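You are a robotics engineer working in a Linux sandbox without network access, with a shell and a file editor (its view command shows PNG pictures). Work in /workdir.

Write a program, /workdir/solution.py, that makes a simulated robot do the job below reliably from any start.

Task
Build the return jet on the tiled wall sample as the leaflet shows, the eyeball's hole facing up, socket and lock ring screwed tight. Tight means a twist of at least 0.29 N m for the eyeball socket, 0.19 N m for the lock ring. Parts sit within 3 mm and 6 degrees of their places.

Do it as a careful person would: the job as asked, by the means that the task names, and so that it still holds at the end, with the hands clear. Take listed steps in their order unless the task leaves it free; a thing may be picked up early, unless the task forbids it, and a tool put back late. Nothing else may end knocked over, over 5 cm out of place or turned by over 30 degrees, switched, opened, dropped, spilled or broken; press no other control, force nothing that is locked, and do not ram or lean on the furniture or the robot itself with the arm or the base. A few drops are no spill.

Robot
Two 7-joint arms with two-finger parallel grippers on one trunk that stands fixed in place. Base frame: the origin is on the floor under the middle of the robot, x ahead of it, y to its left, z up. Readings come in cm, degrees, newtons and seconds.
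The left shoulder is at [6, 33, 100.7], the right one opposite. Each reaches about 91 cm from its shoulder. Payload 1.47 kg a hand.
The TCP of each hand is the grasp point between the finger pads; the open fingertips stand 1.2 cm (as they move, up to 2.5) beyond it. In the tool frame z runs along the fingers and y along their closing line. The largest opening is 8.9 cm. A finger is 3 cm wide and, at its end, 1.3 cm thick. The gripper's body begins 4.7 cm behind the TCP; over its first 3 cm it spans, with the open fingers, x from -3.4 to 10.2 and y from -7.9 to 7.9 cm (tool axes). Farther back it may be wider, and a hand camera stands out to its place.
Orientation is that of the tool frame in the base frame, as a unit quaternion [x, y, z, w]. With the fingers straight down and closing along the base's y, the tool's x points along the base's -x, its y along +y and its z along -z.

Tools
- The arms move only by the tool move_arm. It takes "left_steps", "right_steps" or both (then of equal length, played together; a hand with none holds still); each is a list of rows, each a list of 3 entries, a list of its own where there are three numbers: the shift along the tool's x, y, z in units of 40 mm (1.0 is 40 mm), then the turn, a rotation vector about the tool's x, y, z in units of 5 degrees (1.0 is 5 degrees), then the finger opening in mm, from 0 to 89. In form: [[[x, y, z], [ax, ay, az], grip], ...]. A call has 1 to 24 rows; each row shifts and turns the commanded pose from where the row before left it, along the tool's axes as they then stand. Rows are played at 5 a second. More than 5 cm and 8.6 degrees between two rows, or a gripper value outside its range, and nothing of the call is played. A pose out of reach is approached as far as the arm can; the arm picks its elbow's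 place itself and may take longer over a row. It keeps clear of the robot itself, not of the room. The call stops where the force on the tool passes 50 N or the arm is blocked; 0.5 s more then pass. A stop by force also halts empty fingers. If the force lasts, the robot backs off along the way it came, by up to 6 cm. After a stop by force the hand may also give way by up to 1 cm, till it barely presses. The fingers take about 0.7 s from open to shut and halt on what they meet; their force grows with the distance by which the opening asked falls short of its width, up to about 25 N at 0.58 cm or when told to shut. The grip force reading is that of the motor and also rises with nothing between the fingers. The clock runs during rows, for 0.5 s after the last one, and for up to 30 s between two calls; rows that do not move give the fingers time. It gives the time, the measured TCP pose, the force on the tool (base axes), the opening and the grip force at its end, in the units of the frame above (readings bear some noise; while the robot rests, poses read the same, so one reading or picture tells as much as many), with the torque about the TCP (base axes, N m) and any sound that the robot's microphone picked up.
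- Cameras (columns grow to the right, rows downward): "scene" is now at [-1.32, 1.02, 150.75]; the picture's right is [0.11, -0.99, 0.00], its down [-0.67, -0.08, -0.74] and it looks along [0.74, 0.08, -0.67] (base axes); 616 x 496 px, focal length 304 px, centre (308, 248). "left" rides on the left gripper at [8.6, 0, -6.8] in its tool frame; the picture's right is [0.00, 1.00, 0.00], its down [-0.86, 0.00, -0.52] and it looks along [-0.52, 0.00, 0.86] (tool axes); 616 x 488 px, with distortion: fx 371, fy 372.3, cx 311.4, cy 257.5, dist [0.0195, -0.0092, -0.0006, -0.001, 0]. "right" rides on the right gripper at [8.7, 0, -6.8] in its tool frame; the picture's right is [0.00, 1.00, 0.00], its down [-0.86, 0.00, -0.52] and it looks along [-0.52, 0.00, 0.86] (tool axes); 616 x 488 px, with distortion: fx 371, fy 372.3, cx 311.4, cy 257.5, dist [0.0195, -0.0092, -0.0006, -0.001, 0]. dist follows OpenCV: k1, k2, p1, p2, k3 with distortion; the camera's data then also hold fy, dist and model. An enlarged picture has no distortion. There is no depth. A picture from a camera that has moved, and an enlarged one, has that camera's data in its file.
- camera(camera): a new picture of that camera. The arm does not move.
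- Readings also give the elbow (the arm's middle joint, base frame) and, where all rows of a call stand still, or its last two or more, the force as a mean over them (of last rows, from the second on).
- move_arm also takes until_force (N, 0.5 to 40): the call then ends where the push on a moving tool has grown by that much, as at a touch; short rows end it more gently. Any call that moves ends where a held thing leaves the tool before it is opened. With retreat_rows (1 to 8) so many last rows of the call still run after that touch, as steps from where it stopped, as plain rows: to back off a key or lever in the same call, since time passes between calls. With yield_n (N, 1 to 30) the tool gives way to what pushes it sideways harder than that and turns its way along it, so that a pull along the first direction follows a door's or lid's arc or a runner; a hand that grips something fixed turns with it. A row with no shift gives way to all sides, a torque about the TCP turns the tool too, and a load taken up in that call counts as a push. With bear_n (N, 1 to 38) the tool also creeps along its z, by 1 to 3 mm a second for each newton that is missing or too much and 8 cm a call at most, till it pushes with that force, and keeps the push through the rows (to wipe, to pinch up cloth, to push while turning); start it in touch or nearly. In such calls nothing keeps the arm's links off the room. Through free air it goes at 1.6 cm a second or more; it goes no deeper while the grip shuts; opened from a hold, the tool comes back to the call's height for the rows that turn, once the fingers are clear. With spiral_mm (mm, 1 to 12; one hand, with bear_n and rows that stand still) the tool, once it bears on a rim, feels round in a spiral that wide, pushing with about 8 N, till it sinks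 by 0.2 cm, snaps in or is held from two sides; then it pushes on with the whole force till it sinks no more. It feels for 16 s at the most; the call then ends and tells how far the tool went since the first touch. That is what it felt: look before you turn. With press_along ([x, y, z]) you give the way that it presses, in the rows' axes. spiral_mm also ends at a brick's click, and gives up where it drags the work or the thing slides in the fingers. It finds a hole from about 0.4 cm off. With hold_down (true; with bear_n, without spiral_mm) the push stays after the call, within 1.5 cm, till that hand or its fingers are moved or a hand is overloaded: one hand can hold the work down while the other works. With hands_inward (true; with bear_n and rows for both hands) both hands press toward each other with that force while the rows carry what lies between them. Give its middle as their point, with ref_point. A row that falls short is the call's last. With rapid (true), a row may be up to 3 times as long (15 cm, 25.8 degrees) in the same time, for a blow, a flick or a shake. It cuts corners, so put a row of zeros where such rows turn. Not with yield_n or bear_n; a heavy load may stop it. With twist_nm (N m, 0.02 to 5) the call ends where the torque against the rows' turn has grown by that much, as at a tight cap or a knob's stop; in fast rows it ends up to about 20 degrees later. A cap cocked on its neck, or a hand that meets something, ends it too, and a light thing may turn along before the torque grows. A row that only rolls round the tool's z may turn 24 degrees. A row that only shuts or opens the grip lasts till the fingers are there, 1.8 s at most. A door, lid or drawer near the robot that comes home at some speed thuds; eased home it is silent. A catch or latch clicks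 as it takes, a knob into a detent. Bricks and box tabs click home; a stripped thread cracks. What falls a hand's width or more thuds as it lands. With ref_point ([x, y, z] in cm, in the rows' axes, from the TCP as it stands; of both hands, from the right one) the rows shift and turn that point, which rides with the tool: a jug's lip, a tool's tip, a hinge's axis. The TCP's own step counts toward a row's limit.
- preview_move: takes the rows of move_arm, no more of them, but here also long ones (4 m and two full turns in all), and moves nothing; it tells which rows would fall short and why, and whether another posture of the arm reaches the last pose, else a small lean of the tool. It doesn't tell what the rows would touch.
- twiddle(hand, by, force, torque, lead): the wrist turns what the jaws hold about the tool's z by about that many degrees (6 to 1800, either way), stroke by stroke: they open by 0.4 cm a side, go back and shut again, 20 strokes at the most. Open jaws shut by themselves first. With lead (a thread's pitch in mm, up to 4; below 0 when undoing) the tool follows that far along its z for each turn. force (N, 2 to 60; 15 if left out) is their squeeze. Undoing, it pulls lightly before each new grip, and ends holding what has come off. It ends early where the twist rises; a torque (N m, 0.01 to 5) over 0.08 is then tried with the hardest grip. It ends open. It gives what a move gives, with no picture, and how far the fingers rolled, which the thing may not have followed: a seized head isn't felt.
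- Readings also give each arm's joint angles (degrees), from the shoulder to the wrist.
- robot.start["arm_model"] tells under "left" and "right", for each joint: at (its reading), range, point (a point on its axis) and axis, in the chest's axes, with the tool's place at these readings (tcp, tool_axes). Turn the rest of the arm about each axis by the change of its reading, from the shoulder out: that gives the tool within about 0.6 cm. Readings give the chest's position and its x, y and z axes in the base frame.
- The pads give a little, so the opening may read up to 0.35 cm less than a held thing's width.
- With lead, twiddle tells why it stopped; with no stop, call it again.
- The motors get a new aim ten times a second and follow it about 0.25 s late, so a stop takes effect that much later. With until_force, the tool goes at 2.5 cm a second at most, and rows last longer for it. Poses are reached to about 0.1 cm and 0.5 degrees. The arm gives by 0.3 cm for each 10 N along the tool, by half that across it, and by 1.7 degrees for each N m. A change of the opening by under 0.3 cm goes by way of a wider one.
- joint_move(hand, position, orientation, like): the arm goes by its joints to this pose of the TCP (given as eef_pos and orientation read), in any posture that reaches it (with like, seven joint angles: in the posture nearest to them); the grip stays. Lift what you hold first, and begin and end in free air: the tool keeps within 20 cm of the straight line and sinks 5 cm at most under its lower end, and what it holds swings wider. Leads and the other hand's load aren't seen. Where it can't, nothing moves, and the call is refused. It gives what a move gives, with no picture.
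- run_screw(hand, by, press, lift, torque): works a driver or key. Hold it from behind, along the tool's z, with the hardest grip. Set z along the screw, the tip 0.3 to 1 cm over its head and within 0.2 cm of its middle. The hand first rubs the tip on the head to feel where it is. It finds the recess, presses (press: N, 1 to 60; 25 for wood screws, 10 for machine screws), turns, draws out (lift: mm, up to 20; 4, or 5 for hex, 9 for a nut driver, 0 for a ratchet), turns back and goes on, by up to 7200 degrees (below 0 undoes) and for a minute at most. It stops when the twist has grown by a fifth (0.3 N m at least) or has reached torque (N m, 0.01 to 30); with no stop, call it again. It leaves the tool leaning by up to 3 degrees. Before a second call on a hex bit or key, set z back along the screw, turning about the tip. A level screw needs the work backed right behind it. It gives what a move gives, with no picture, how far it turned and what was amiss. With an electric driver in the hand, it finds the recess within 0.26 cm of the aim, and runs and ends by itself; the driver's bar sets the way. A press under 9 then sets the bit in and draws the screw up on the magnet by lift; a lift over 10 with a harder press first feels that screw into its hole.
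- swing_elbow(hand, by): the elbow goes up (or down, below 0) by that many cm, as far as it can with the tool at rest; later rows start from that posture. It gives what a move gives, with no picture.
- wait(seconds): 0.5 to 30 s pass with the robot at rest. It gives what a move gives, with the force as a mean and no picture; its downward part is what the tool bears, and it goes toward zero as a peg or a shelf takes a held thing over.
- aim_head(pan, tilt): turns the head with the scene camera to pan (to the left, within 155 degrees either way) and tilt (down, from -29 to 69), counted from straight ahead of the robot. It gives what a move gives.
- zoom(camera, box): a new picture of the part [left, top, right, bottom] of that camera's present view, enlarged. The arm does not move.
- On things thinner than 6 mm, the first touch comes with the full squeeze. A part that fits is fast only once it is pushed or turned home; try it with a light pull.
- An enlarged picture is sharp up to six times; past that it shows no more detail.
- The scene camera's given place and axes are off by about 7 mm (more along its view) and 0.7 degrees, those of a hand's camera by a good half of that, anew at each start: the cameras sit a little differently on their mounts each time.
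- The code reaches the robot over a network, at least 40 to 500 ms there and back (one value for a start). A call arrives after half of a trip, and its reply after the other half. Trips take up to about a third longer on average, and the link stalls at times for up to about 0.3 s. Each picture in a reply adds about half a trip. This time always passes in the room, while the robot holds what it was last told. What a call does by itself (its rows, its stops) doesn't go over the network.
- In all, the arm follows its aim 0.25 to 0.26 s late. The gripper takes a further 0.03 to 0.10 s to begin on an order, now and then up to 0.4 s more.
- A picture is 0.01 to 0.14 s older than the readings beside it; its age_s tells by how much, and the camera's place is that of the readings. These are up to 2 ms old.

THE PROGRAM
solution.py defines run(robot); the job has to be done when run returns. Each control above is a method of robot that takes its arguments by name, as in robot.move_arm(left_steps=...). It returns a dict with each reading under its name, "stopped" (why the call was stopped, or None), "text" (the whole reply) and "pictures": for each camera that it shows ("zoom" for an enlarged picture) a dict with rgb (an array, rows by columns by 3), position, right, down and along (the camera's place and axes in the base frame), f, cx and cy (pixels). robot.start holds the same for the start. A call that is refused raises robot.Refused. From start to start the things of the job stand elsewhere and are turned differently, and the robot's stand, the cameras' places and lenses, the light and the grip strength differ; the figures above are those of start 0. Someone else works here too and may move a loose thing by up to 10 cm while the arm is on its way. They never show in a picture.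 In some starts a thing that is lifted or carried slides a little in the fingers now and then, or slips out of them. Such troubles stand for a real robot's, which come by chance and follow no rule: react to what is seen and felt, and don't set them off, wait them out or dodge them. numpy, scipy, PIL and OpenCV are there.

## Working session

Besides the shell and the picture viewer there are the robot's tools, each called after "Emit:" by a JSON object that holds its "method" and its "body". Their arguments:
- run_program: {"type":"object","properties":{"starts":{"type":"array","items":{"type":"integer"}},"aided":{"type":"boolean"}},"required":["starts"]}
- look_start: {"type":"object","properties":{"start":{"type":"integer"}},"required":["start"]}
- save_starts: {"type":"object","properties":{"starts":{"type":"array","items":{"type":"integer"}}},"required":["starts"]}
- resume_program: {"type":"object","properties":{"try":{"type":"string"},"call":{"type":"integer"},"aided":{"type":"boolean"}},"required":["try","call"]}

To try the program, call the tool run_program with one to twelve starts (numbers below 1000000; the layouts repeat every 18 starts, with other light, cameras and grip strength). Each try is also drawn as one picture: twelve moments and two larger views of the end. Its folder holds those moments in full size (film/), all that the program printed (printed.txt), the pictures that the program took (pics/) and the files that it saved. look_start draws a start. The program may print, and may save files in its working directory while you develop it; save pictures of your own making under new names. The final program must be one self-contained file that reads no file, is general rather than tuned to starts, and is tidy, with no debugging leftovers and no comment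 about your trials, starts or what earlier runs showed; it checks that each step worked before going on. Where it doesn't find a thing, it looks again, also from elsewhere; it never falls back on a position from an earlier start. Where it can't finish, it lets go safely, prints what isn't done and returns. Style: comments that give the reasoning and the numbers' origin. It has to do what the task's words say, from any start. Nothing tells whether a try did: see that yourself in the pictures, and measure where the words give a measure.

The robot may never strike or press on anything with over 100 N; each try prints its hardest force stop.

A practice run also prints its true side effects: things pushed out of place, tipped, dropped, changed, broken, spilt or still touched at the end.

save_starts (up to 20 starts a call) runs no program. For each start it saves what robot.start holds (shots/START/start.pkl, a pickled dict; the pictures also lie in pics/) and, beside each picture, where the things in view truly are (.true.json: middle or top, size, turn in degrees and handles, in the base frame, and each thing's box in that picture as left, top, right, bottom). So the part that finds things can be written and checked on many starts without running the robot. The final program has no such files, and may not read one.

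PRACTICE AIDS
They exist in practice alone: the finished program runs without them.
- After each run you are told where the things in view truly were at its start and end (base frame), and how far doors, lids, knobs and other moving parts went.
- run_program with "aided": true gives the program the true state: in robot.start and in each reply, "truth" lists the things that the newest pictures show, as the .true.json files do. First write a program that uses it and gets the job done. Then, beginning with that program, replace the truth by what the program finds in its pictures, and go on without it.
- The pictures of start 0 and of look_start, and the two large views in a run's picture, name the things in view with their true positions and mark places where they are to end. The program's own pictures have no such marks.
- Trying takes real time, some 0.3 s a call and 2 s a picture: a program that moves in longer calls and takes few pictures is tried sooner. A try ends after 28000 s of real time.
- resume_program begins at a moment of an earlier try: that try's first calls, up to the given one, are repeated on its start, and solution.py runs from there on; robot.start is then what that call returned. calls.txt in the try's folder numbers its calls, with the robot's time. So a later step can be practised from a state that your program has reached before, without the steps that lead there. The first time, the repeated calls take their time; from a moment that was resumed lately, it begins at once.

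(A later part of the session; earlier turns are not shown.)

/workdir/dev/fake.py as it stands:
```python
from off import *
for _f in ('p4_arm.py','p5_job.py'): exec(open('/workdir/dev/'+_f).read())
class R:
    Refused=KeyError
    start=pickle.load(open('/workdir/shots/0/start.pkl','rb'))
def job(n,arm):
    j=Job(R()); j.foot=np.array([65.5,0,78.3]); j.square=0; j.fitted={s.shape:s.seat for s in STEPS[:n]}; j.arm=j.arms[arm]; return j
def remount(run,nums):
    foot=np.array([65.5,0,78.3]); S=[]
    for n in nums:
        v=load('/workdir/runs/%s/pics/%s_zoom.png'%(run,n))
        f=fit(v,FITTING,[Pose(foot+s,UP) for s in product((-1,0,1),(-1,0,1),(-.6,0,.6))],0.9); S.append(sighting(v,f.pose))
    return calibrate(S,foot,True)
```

View /tmp/m2.png

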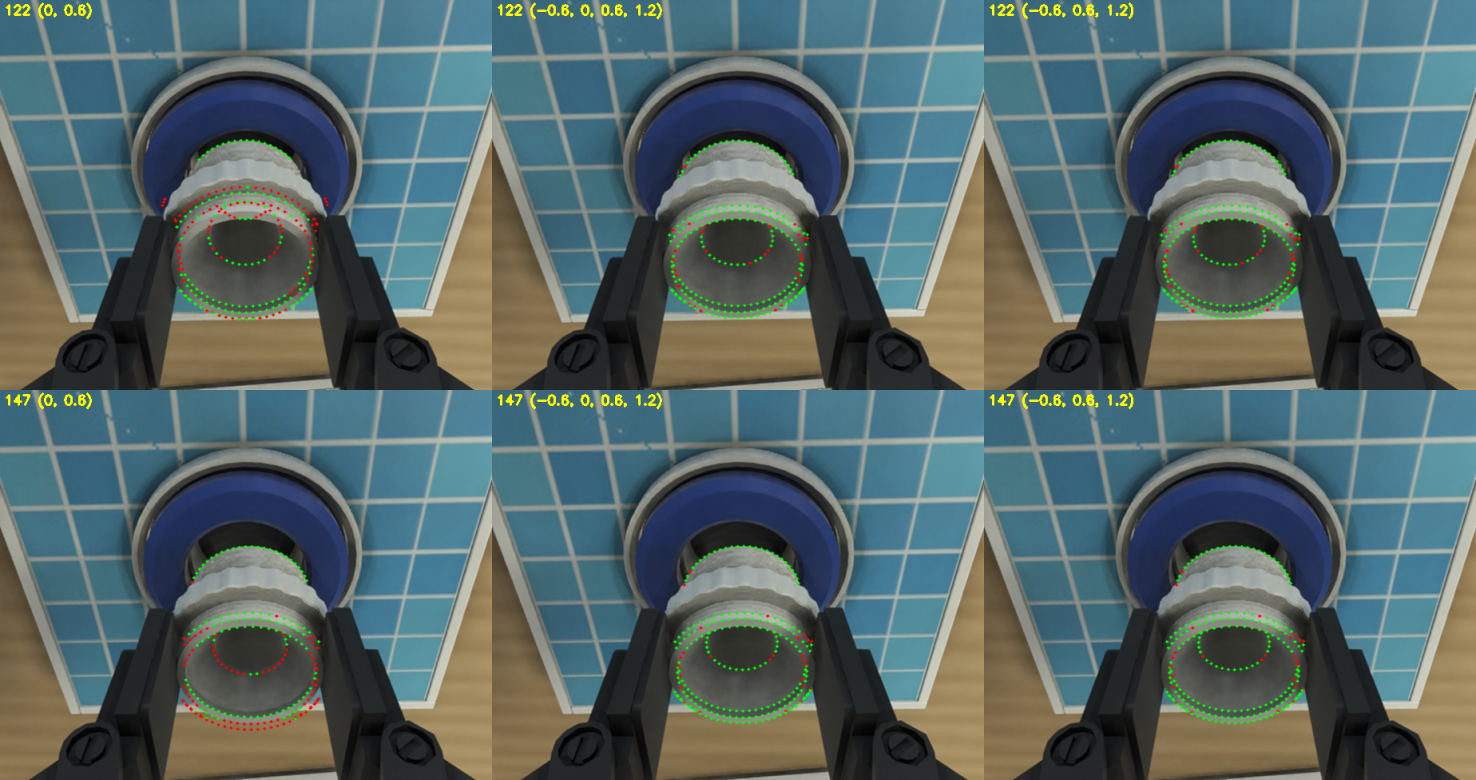

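```bash
cd /workdir; md5sum solution.py dev/bak/solution_final_d.py; wc -l solution.py; ls runs | tail -30; cat dev/t145.py; cat runs/067_start145/printed.txt
```

```text
02304884df32da228ad52d22ad096d1a  solution.py
02304884df32da228ad52d22ad096d1a  dev/bak/solution_final_d.py
1495 solution.py
065_start125
065_start126
065_start127
065_start128
065_start129
065_start130
066_start131
066_start132
066_start133
066_start134
066_start135
066_start136
066_start137
066_start138
066_start139
066_start140
066_start141
066_start142
067_start143
067_start144
067_start145
067_start146
067_start147
067_start148
067_start149
067_start150
067_start151
067_start152
067_start153
067_start154
from fake import *
Z=sorted(glob.glob('/workdir/runs/067_start145/pics/*zoom.png')); nums=[z[-12:-9] for z in Z]
m,foot,e=remount('067_start145',nums[11:15]); print(m,foot,e)
j=job(0,1); j.foot=foot; wide=load(Z[15],m); j.arm.wood=wood_tones(wide,15); ims=[wide.rgb.copy()]
st=STEPS[1]; level=foot[2]+BENCH+FACE_RING.height/2
sp=spots(wide,FACE_RING,j.arm.wood,level,foot,2.6); print(sp,[wide.at_level(p,level) for p,_ in sp])
for p,_ in sp: cv2.circle(ims[0],(int(p[0]),int(p[1])),5,(255,0,0),-1)
v=load(Z[17],m); xy=wide.at_level(sp[0][0],level)
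f0=fits
def fits(*a,**k):
    F=f0(*a,**k); print([(round(f.match,2),round(f.merit),FACE_RING.middle(f.pose).round(2),round(angle(f.pose.axis,UP),1)) for f in F]); return F
pose=j.recognise(st,v,UP,lambda ax:[FACE_RING.resting(xy,ax,foot[2]+BENCH)],3.0); print(pose)
ims.append(draw(v,[(FACE_RING,pose)],nums[17])); grid(ims,2,'/tmp/m2.png')
try: print(j.choose_grip(st,pose))
except Trouble as t: print(t)
The rubber gasket is in place.
Looking again: the face ring is out of reach.
The face ring is in place.
The eyeball socket is in place and holds 0.45 N m.
The jet eyeball is in place.
The lock ring is in place and holds 0.34 N m.
The eyeball's hole faces up, 1.3 degrees off.
```

```bash
cd /workdir; sed -n 1,520p solution.py
```

```text
"""Build the return jet: gasket, face ring, socket, eyeball, lock ring, in the leaflet's order.

Every part is a body of revolution, so each is found by fitting its turned outline to the
edges in an enlarged picture.  Lengths are in cm, angles in degrees, all in the base frame.
"""
from collections import namedtuple
from contextlib import suppress
from itertools import dropwhile, product, repeat

import cv2
import numpy as np
from scipy.optimize import least_squares
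from scipy.spatial.transform import Rotation

UP = np.array([0.0, 0.0, 1.0])


class Trouble(Exception):
    """A step did not work and is worth another try; the text says what was seen or felt."""


class Short(Trouble):
    """The arm fell short of a pose."""


class Lost(Exception):
    """The job cannot be finished."""


# ---------------------------------------------------------------- geometry

def unit(v):
    v = np.asarray(v, float)
    return v / np.maximum(np.linalg.norm(v, axis=-1, keepdims=True), 1e-12)


def rot(vector):
    return Rotation.from_rotvec(np.asarray(vector, float), degrees=True).as_matrix()


def rotvec(matrix):
    return Rotation.from_matrix(matrix).as_rotvec(degrees=True)


def angle(a, b):
    return float(np.degrees(np.arccos(np.clip(unit(a) @ unit(b), -1, 1))))


def swing(a, b):
    """Rotation vector of the shortest turn that takes direction a to b."""
    normal = np.cross(a, b)
    if np.linalg.norm(normal) < 1e-9:
        normal = np.cross(a, [0.6, 0.8, 0.0])
    return unit(normal) * angle(a, b)


def heading(degrees):
    return np.array([np.cos(np.radians(degrees)), np.sin(np.radians(degrees)), 0.0])


def bearing(v):
    return float(np.degrees(np.arctan2(v[1], v[0])))


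def wrap(degrees):
    return (degrees + 180) % 360 - 180


def apart(a, b):
    """Horizontal distance."""
    return float(np.hypot(a[0] - b[0], a[1] - b[1]))


# Where a part is: the middle of its underside, and the direction of its top.
Pose = namedtuple("Pose", "foot axis")


class Shape:
    """A body of revolution, given by its section as (radius, height) corners, anticlockwise.

    A corner with a third entry of 0 is rounded, fluted or threaded: a clean line only from the side.
    """

    CELL = 0.02

    def __init__(self, name, colour, section):
        self.name, self.colour = name, colour
        self.section = np.array([corner[:2] for corner in section], float)
        self.sharp = np.array([len(corner) == 2 for corner in section])
        self.radius, self.height = self.section.max(axis=0)
        self.low = self.section[:, 1].min()
        cells = np.round((self.section - [0, self.low]) / self.CELL).astype(np.int32) + 4
        solid = np.zeros(cells.max(axis=0)[::-1] + 5, np.uint8)
        cv2.fillPoly(solid, [cells], 1)
        # Shrunk a little, so that a point on the surface does not hide itself.
        self.solid = cv2.erode(solid, np.ones((3, 3), np.uint8)).astype(bool)

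    def middle(self, pose):
        return pose.foot + pose.axis * self.height / 2

    def posed(self, middle, axis):
        return Pose(np.asarray(middle, float) - axis * self.height / 2, axis)

    def depth(self, axis):
        """How far the lowest point lies under the foot."""
        side = np.hypot(axis[0], axis[1])
        return float(np.max(self.section[:, 0] * side - self.section[:, 1] * axis[2]))

    def lowest(self, pose):
        return pose.foot[2] - self.depth(pose.axis)

    def highest(self, pose):
        return pose.foot[2] + self.depth(-pose.axis)

    def resting(self, xy, axis, level):
        """The pose with its middle over xy and its lowest point at that level."""
        return self.posed([xy[0], xy[1], level + self.depth(axis) + axis[2] * self.height / 2], axis)

    def hides(self, pose, points, eye):
        """Which of the points this body hides from the eye."""
        rays = unit(eye - points)
        nearest = np.einsum("ij,ij->i", self.middle(pose) - points, rays)
        span = np.hypot(self.radius, self.height)
        steps = np.maximum(nearest - span, 0.1)[:, None] + np.arange(0, 2 * span, 0.12)
        q = (points - pose.foot)[:, None] + rays[:, None] * steps[..., None]
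        z = q @ pose.axis
        r = np.sqrt(np.maximum((q * q).sum(axis=-1) - z * z, 0))
        rows = np.clip((z - self.low) / self.CELL + 4.5, 0, self.solid.shape[0] - 1).astype(int)
        columns = np.clip(r / self.CELL + 4.5, 0, self.solid.shape[1] - 1).astype(int)
        return self.solid[rows, columns].any(axis=1)

    def outline(self, pose, eye, spacing):
        """Points and tangents of the circles and silhouettes that face the eye."""
        frame = rot(swing(UP, pose.axis))
        ex, ey, ez = (eye - pose.foot) @ frame
        points, tangents = [], []
        for r, z in self.section[self.sharp | (abs(ez - self.height / 2) < 0.6 * np.hypot(ex, ey))]:
            phi = np.linspace(0, 2 * np.pi, int(2 * np.pi * r / spacing), endpoint=False)
            points.append(np.c_[r * np.cos(phi), r * np.sin(phi), z + 0 * phi])
            tangents.append(np.c_[-np.sin(phi), np.cos(phi), 0 * phi])
        for a, b in zip(self.section, np.roll(self.section, -1, axis=0)):
            dr, dz = unit(b - a)
            if dz < 0.2:
                continue
            # An outer cone is seen edge-on where its normal stands square to the line of sight.
            cosine = (dz * a[0] + dr * (ez - a[1])) / (dz * max(np.hypot(ex, ey), 1e-6))
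            if abs(cosine) < 1:
                count = max(1, round(np.linalg.norm(b - a) / spacing))
                r, z = (a + np.outer((np.arange(count) + 0.5) / count, b - a)).T
                for phi in np.arctan2(ey, ex) + np.arccos(cosine) * np.array([-1, 1]):
                    points.append(np.c_[r * np.cos(phi), r * np.sin(phi), z])
                    tangents.append(np.tile([dr * np.cos(phi), dr * np.sin(phi), dz], (count, 1)))
        return np.vstack(points) @ frame.T + pose.foot, np.vstack(tangents) @ frame.T

    def skin(self, pose):
        """Points spread over the surface, for checking its colour."""
        ends = np.roll(self.section, -1, axis=0)
        wide = np.linalg.norm(ends - self.section, axis=1) > 0.3
        r, z = ((self.section + ends) / 2)[wide].T[:, :, None]
        phi = np.radians(np.arange(0, 360, 20))
        local = np.stack([r * np.cos(phi), r * np.sin(phi), z + 0 * phi], axis=-1).reshape(-1, 3)
        return local @ rot(swing(UP, pose.axis)).T + pose.foot


class Ball(Shape):
    """The eyeball: a sphere with a bore, flattened alike at both ends."""

    def __init__(self, name, colour, radius, height, bore):
        limit = np.arcsin(height / 2 / radius)
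        arc = [(radius * np.cos(a), height / 2 + radius * np.sin(a), 0) for a in np.linspace(-limit, limit, 9)]
        super().__init__(name, colour, [(bore, 0), arc[0][:2], *arc[1:-1], arc[-1][:2], (bore, height)])

    def outline(self, pose, eye, spacing):
        points, tangents = super().outline(pose, eye, spacing)
        middle = self.middle(pose)
        flats = abs((points - middle) @ pose.axis) > self.height / 2 - 1e-6
        # A sphere's silhouette is a circle, slightly nearer to the eye than its middle.
        share = self.radius / np.linalg.norm(eye - middle)
        frame = rot(swing(UP, eye - middle))
        phi = np.linspace(0, 2 * np.pi, int(2 * np.pi * self.radius / spacing), endpoint=False)
        side = np.sqrt(1 - share ** 2)
        rim = self.radius * np.c_[side * np.cos(phi), side * np.sin(phi), share + 0 * phi] @ frame.T
        along = np.c_[-np.sin(phi), np.cos(phi), 0 * phi] @ frame.T
        there = abs(rim @ pose.axis) < self.height / 2
        return np.vstack([points[flats], middle + rim[there]]), np.vstack([tangents[flats], along[there]])


# Sections measured in close-ups from several sides.  The fitting's foot is the floor of its recess.
FITTING = Shape("wall fitting", "white", [
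    (2.42, -0.5, 0), (4.8, -0.5, 0), (4.8, 0.7), (4.57, 0.7), (4.29, 0.38), (4.29, 0, 0), (2.54, 0), (2.42, -0.13)])
GASKET = Shape("rubber gasket", "black", [(2.58, 0), (4.18, 0), (4.18, 0.32), (2.58, 0.32)])
FACE_RING = Shape("face ring", "navy", [(2.49, 0), (4.19, 0), (4.19, 0.71), (3.8, 1.02), (2.68, 1.02), (2.49, 0.81)])
SOCKET = Shape("eyeball socket", "white", [
    (1.21, 0), (2.13, 0, 0), (2.31, 0.28), (2.28, 2.43, 0), (2.85, 2.43, 0), (2.85, 3.5, 0), (2.33, 3.5, 0),
    (2.38, 4.24), (2.28, 4.38), (2.01, 4.38), (2.01, 4.11), (1.21, 2.99)])
EYEBALL = Ball("jet eyeball", "grey", radius=1.9, height=2.9, bore=0.89)
LOCK_RING = Shape("lock ring", "navy", [
    (2.43, 0), (2.83, 0), (2.85, 1.4), (2.6, 2.2), (1.71, 2.2), (1.71, 1.9, 0), (2.43, 1.5, 0)])


# ---------------------------------------------------------------- pictures and outline fitting

def tip_depth(gap):
    """How far the fingertips stand beyond the TCP: each swings on a 5.5 cm link (checked by touch)."""
    return np.sqrt(5.5 ** 2 - (gap / 2 - 0.9) ** 2) - 2.98


class View:
    """One picture with its camera.  mount corrects the camera's stated place: a shift and a turn
    in its own axes.  hand is (TCP, tool axes, opening) where fingers reach into the picture."""

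    def __init__(self, picture, mount=np.zeros(6), hand=None):
        self.rgb = np.asarray(picture["rgb"])
        self.size = np.array(self.rgb.shape[1::-1])
        self.f = picture["f"]
        self.centre = np.array([picture["cx"], picture["cy"]]) - 0.5
        self.stated = (np.asarray(picture["position"], float),
                       np.array([picture[k] for k in ("right", "down", "along")], float).T)
        self.hand = hand
        self.smooth = cv2.GaussianBlur(self.rgb.astype(np.float32), (0, 0), 1.0)
        self.remount(mount)

    def remount(self, mount):
        place, axes = self.stated
        self.eye, self.axes = place + axes @ mount[:3], axes @ rot(mount[3:])

    def project(self, points):
        q = (points - self.eye) @ self.axes
        return self.centre + self.f * q[..., :2] / np.maximum(q[..., 2:], 1e-3)

    def ray(self, pixel):
        return unit(self.axes @ np.append((np.asarray(pixel) - self.centre) / self.f, 1))

    def at_level(self, pixel, z):
        ray = self.ray(pixel)
        return self.eye + ray * (z - self.eye[2]) / ray[2]

    def scale(self, point):
        """Pixels to the cm at that point."""
        return self.f / max((point - self.eye) @ self.axes[:, 2], 1.0)

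    def sample(self, pixels):
        pixels = pixels.astype(np.float32)
        return cv2.remap(self.smooth, pixels[..., 0], pixels[..., 1], cv2.INTER_LINEAR,
                         borderMode=cv2.BORDER_REPLICATE)

    def sees(self, points, solids=()):
        """Which points are in the frame, behind neither a finger nor one of the (shape, pose) solids."""
        pixels = self.project(points)
        seen = ((pixels > 3) & (pixels < self.size - 4)).all(axis=1)
        if self.hand is not None:
            tcp, tool, gap = self.hand
            start, way = (points - tcp) @ tool, (self.eye - points) @ tool + 1e-9
            for side in (-1, 1):
                for length, thickness in ((0.0, 1.4), (3.0, 3.5)):
                    a = (np.array([-1.6, side * (gap / 2 - 0.05), -6]) - start) / way
                    b = (np.array([1.6, side * (gap / 2 + thickness), tip_depth(gap) + 0.1 - length]) - start) / way
                    seen &= np.minimum(a, b).max(axis=1) > np.minimum(np.maximum(a, b).min(axis=1), 1)
        for shape, pose in solids:
            if seen.any():
                seen[seen] = ~shape.hides(pose, points[seen], self.eye)
        return seen

    def outline(self, shape, pose, others=(), spacing=0.22):
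        """The visible outline: points in space, their pixels, and unit normals in the picture."""
        points, tangents = shape.outline(pose, self.eye, spacing)
        seen = self.sees(points, [(shape, pose), *others])
        points, tangents = points[seen], tangents[seen]
        pixels = self.project(points)
        along = unit(self.project(points + 0.01 * tangents) - pixels)
        return points, pixels, along[:, ::-1] * [1, -1]

    def skin(self, shape, pose, others=()):
        """Pixels spread over the visible surface."""
        points = shape.skin(pose)
        return self.project(points[self.sees(points, [(shape, pose), *others])])

    def edges(self, pixels, normals, reach):
        """For each pixel, the offset to the best edge across it within reach, and that edge's
        contrast in grey levels per pixel, less any contrast that runs the other way."""
        offsets = np.arange(-np.ceil(reach) - 1, np.ceil(reach) + 1.1, 0.5)
        line = pixels[:, None] + normals[:, None] * offsets[:, None]
        aside = normals[:, None, ::-1] * [1, -1]
        before, after = self.sample(line - aside), self.sample(line + aside)
        colours = (before + after) / 2
        slope = np.linalg.norm(colours[:, 2:] - colours[:, :-2], axis=-1)
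        a, b, c, offsets = slope[:, :-2], slope[:, 1:-1], slope[:, 2:], offsets[2:-2]
        contrast = np.where((b >= a) & (b >= c), b - np.linalg.norm(after - before, axis=-1)[:, 2:-2] / 2, 0)
        best = np.arange(len(pixels)), (np.sqrt(contrast.clip(0)) * np.exp(-(offsets / reach) ** 2)).argmax(axis=1)
        between = 0.25 * (a - c)[best] / np.minimum((a - 2 * b + c)[best], -1e-6)
        return offsets[best[1]] + between.clip(-0.25, 0.25), contrast[best]

    def edge_maps(self, shrink):
        """Edge strength across each of 12 directions in the shrunk picture, saturating at 1."""
        small = cv2.resize(self.smooth, None, fx=shrink, fy=shrink, interpolation=cv2.INTER_AREA)
        gx, gy = (cv2.Sobel(small, cv2.CV_32F, *d, scale=1 / 8) for d in ((1, 0), (0, 1)))
        across = [np.linalg.norm(gx * np.cos(a) + gy * np.sin(a), axis=-1) for a in np.arange(12) * np.pi / 12]
        clean = [np.maximum(across[k] - 2 * across[(k + 6) % 12], 0) for k in range(12)]
        return [cv2.GaussianBlur((m / (m + 5)).astype(np.float32), (0, 0), 0.8) for m in clean]


# match is the share of the visible outline that lies on an edge in the picture.  merit also counts
# its length: a pose that explains more edges is better, such as the face ring with its chamfers up.
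Fit = namedtuple("Fit", "pose match merit", defaults=(0.0, 0.0))
FAINT = 1.5     # grey levels per pixel; weaker edges are not told from the cameras' grain


def refine(view, shape, pose, others=(), level=None):
    """Pull the outline onto the nearest edges.  With level, the part stays upright at that height."""
    free = [0, 1] if level is not None else [0, 1, 2, 3, 4]
    scale = view.scale(shape.middle(pose))
    for reach in (0.16, 0.12, 0.08, 0.06, 0.04, 0.04):
        reach = max(reach * scale, 2.0)
        points, pixels, normals = view.outline(shape, pose, others)
        if len(points) < 25:
            return Fit(pose)
        offsets, contrast = view.edges(pixels, normals, reach)
        middle, frame = shape.middle(pose), rot(swing(UP, pose.axis))
        motions = [*np.eye(3), *(np.cross(frame[:, k], points - middle) * np.pi / 180 for k in (0, 1))]
        slopes = np.stack([((view.project(points + 0.01 * motions[k]) - pixels) * normals).sum(axis=1) * 100
                           for k in free], axis=1)
        step = np.zeros(5)
        for _ in range(5):
            weight = np.clip(contrast / (4 * FAINT), 0, 1) / (1 + (3 * (slopes @ step[free] - offsets) / reach) ** 2)
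            damping = np.diag(np.array([1, 1, 1, 0.01, 0.01])[free])
            step[free] = np.linalg.solve((slopes.T * weight) @ slopes + damping, (slopes.T * weight) @ offsets)
        pose = shape.posed(middle + step[:3], rot(frame[:, :2] @ step[3:]) @ pose.axis)
    on_edge = (contrast > FAINT) & (abs(slopes @ step[free] - offsets) < max(0.03 * scale, 1.0))
    return Fit(pose, float(on_edge.mean()), float(np.sum(on_edge - 0.4)))


def leanings(axis, *tilts):
    """The axis leant by each of the tilts, all round, some 25 degrees apart and six ways at least."""
    frame = rot(swing(UP, axis))
    return [frame @ rot(heading(way) * tilt) @ UP for tilt in tilts
            for way in np.linspace(0, 360, max(6, round(15 * np.sin(np.radians(tilt)))), endpoint=False)]


def fits(view, shape, guesses, slack, others=(), upright=False, coloured=None):
    """Slide each guessed pose up to slack cm over the picture, then refine the best few.
    coloured marks the pixels that have the part's colour, which tells it from clutter."""
    scale = view.scale(shape.middle(guesses[0]))
    shrink = min(1.0, 13 / scale)
    border = int(slack * scale * shrink) + 2
    maps = [np.pad(m, border) for m in view.edge_maps(shrink)]
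    if coloured is not None:
        coloured = np.pad(cv2.resize(np.float32(coloured), None, fx=shrink, fy=shrink), border)

    def slide(guess, reach):
        margin = int(reach * scale * shrink) + 1

        def sum_round(pixels, images):
            corners = np.round((pixels + 0.5) * shrink - 0.5).astype(int) + border - margin
            return sum(image[v:v + 2 * margin + 1, u:u + 2 * margin + 1] for (u, v), image in zip(corners, images))

        _, pixels, normals = view.outline(shape, guess, others, spacing=0.35)
        if len(pixels) < 15:
            return 0.0, guess
        bins = np.round(np.arctan2(normals[:, 1], normals[:, 0]) * 12 / np.pi).astype(int) % 12
        total = sum_round(pixels, [maps[k] for k in bins]) / (len(pixels) + 20)
        if coloured is not None:
            skin = view.skin(shape, guess, others)
            total *= 0.1 + sum_round(skin, repeat(coloured)) / (len(skin) + 2)
        v, u = np.unravel_index(total.argmax(), total.shape)
        middle = shape.middle(guess)
        pixel = view.project(middle) + (np.array([u, v]) - margin) / shrink
        if upright or reach > 1.5:
            middle = view.at_level(pixel, middle[2])
        else:
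            middle = view.eye + view.ray(pixel) * np.linalg.norm(middle - view.eye)
        return total.max(), shape.posed(middle, guess.axis)

    def climb(pose):
        """Guesses from all round are up to 17 degrees off, too far for refining: close in first."""
        for tilt in (12, 8, 4):
            middle = shape.middle(pose)
            near = [shape.posed(middle, axis) for axis in (pose.axis, *leanings(pose.axis, tilt))]
            near += [Pose(pose.foot + (middle - view.eye) * tilt * k / 300, pose.axis) for k in (-1, 1)]
            pose = max((slide(guess, min(slack, 0.6)) for guess in near), key=lambda entry: entry[0])[1]
        return pose

    ranked = [pose for _, pose in sorted((slide(guess, slack) for guess in guesses), key=lambda entry: -entry[0])]
    best = map(climb, ranked[:6]) if len(ranked) > 30 else ranked[:3]
    return [refine(view, shape, pose, others, pose.foot[2] if upright else None) for pose in best]


def fit(*arguments, **options):
    return max(fits(*arguments, **options), key=lambda found: found.match)


def sighting(view, pose):
    """The fitting's clear edges in a view: (view, points on the fitting, their pixels, normals)."""
    points, pixels, normals = view.outline(FITTING, pose)
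    offsets, contrast = view.edges(pixels, normals, 2.0)
    good = contrast > 2 * FAINT
    local = (points - pose.foot) @ rot(swing(UP, pose.axis))
    return view, local[good], (pixels + normals * offsets[:, None])[good], normals[good]


def calibrate(sightings, foot, felt):
    """Camera mount and the fitting's foot that agree with all sightings of it.

    The hand is turned and leant between them, which tells a shift of the camera from a shift of
    the fitting.  felt says that the foot's height is known by touch.  Returns the mount, the foot
    and the median distance of outline from edge.
    """
    def misses(x):
        out = []
        for view, local, edges, normals in sightings:
            view.remount(x[:6])
            out.append(((view.project(local + x[6:]) - edges) * normals).sum(axis=1) / view.scale(foot))
        return np.concatenate(out)

    def errors(x):
        # The arm's own error of about 0.03 cm is common to the some 300 edges of a view, so each
        # counts as if good to 0.3; the mounts are said to be off by about 0.4 cm and degrees.
        return np.r_[misses(x) / 0.3, x[:6] / 0.4, (x[8] - foot[2]) / (0.01 if felt else 10)]

    x = least_squares(errors, np.r_[np.zeros(6), foot]).x
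    return x[:6], x[6:], float(np.median(abs(misses(x))))


# ---------------------------------------------------------------- finding things by colour

def tones(rgb):
    """Logarithms of green, red / green and blue / green; the 6 damps the grain in the dark."""
    red, green, blue = np.moveaxis(np.log(np.asarray(rgb, np.float32) + 6), -1, 0)
    return np.stack([green, red - green, blue - green], axis=-1)


def wood_tones(view, percent):
    """The bench's tones, which give the light and the camera's colour cast.  It is the warmest thing that
    fills that much of the picture; its grain spans 0.1 of warmth, and white is 0.4 cooler."""
    all_tones = tones(view.smooth[::4, ::4]).reshape(-1, 3)
    warmth = all_tones[:, 1] - all_tones[:, 2]
    return np.median(all_tones[warmth > np.percentile(warmth, 100 - percent) - 0.12], axis=0)


def has_colour(colour, rgb, wood):
    """Against the wood, (red, blue) is about (-0.14, 0.25) for white, grey and black, (-0.43, 0.82)
    for the navy rings and (-0.6, 0.45) for the tiles; black is a third as bright as the wood."""
    light, red, blue = np.moveaxis(tones(rgb) - wood, -1, 0)
    if colour == "wood":
        return (blue < 0.14) & (red > -0.1)
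    if colour == "navy":
        return (blue > 0.5) & (blue + red > 0.15)
    if colour == "tiles":
        return (red < -0.35) & (blue > 0.2) & (blue + red < 0.15)
    darkest, brightest = {"black": (-9, -0.5), "grey": (-1.2, 0.3), "white": (-0.6, 9)}[colour]
    return (0.14 < blue) & (blue < 0.5) & (-0.35 < red) & (red < -0.04) & (darkest < light) & (light < brightest)


def bench_mask(view, wood):
    """The bench with all that is on it.  The floor beyond its edge is as dark as the gasket."""
    mask = cv2.erode(has_colour("wood", view.smooth, wood).astype(np.uint8), np.ones((7, 7), np.uint8))
    return cv2.fillConvexPoly(mask, cv2.convexHull(cv2.findNonZero(mask)), 1) if mask.any() else mask


def spots(view, shape, wood, level, jet, jet_radius):
    """Up to four patches of the part's colour and size on the bench, best first: (pixel, whether wood is round it).
    The circle round the point jet is left out, since what is there may have the same colour."""
    radius = shape.radius * view.scale(view.at_level(view.centre, level))
    span = np.arange(-int(1.4 * radius), int(1.4 * radius) + 1)
    distance = np.hypot(*np.meshgrid(span, span)) / radius
    disc, around = distance < 1, (distance > 1.1) & (distance < 1.4)
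    counted = np.ones(view.rgb.shape[:2], np.float32)
    cv2.circle(counted, tuple(int(c) for c in view.project(jet)), int(jet_radius * view.scale(jet)), 0, -1)

    def share(colour, area):
        kernel = area / area.sum()
        return (cv2.filter2D(has_colour(colour, view.smooth, wood) * counted, -1, kernel)
                / np.maximum(cv2.filter2D(counted, -1, kernel), 0.6))

    score = (share(shape.colour, disc) - share(shape.colour, around)) * bench_mask(view, wood)
    wooden, found = share("wood", around), []
    while len(found) < 4 and score.max() > 0.22:
        row, column = np.unravel_index(score.argmax(), score.shape)
        cv2.circle(score, (int(column), int(row)), int(2 * radius), 0, -1)
        if view.sees(view.at_level((column, row), level)[None])[0]:
            found.append(((column, row), wooden[row, column] > 0.3))
    return found


def tile_patch(view):
    """The middle of the tiles; their 19.2 cm square gives the distance.  None if they are not seen."""
    # The median takes out the blue lettering on the sample's front; the closing bridges the grout.
    mask = cv2.medianBlur(has_colour("tiles", view.rgb, wood_tones(view, 5)).astype(np.uint8), 5)
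    mask = cv2.morphologyEx(mask, cv2.MORPH_CLOSE, np.ones((5, 5), np.uint8))
    patches = cv2.findContours(mask, cv2.RETR_EXTERNAL, cv2.CHAIN_APPROX_SIMPLE)[0]
    for patch in sorted(patches, key=cv2.contourArea, reverse=True)[:2]:
        corners = np.array([view.at_level(pixel, view.eye[2] - 70)[:2] for pixel in patch[:, 0]], np.float32)
        middle, sides, _ = cv2.minAreaRect(corners)
        if cv2.contourArea(patch) > 600 and min(sides) > 0.8 * max(sides):
            return view.eye + (np.array([*middle, view.eye[2] - 70]) - view.eye) * 19.2 / np.mean(sides)
    return None


def line_bearing(view, centre, inner, outer, fold):
    """Bearing of the straight lines on a level ring round centre: fold 2 if parallel, 4 if a grid."""
    x, y = np.meshgrid(*[np.arange(-outer, outer, 0.08)] * 2)
    points = centre + np.stack([x, y, 0 * x], axis=-1)
    along_y, along_x = np.gradient(view.sample(view.project(points))[..., 0])
    use = (np.hypot(x, y) >= inner) & (np.hypot(x, y) < outer) & view.sees(points.reshape(-1, 3)).reshape(x.shape)
    slopes = (along_x + 1j * along_y)[use]
    return float(np.degrees(np.angle(np.sum(abs(slopes) ** 2 * np.exp(1j * fold * np.angle(slopes))))) / fold + 90)


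# ---------------------------------------------------------------- one arm with its camera

DOWN = np.diag([-1.0, 1.0, -1.0])       # fingers straight down, closing along the base's y
WIDEST = 8.9
PLAIN = (0, 25, 0, 95, 0, 60, 0)        # joint angles with the elbow up, which keeps it off the walls


class Arm:
    """Moves are straight lines.  An attitude is a roll (0: the camera points away from the
    shoulder) and a lean (a rotation vector); keeping the roll inside ROLLS keeps the last
    joint, which stops at 175 degrees, from swinging the elbow out."""

    ROLLS = 160
```

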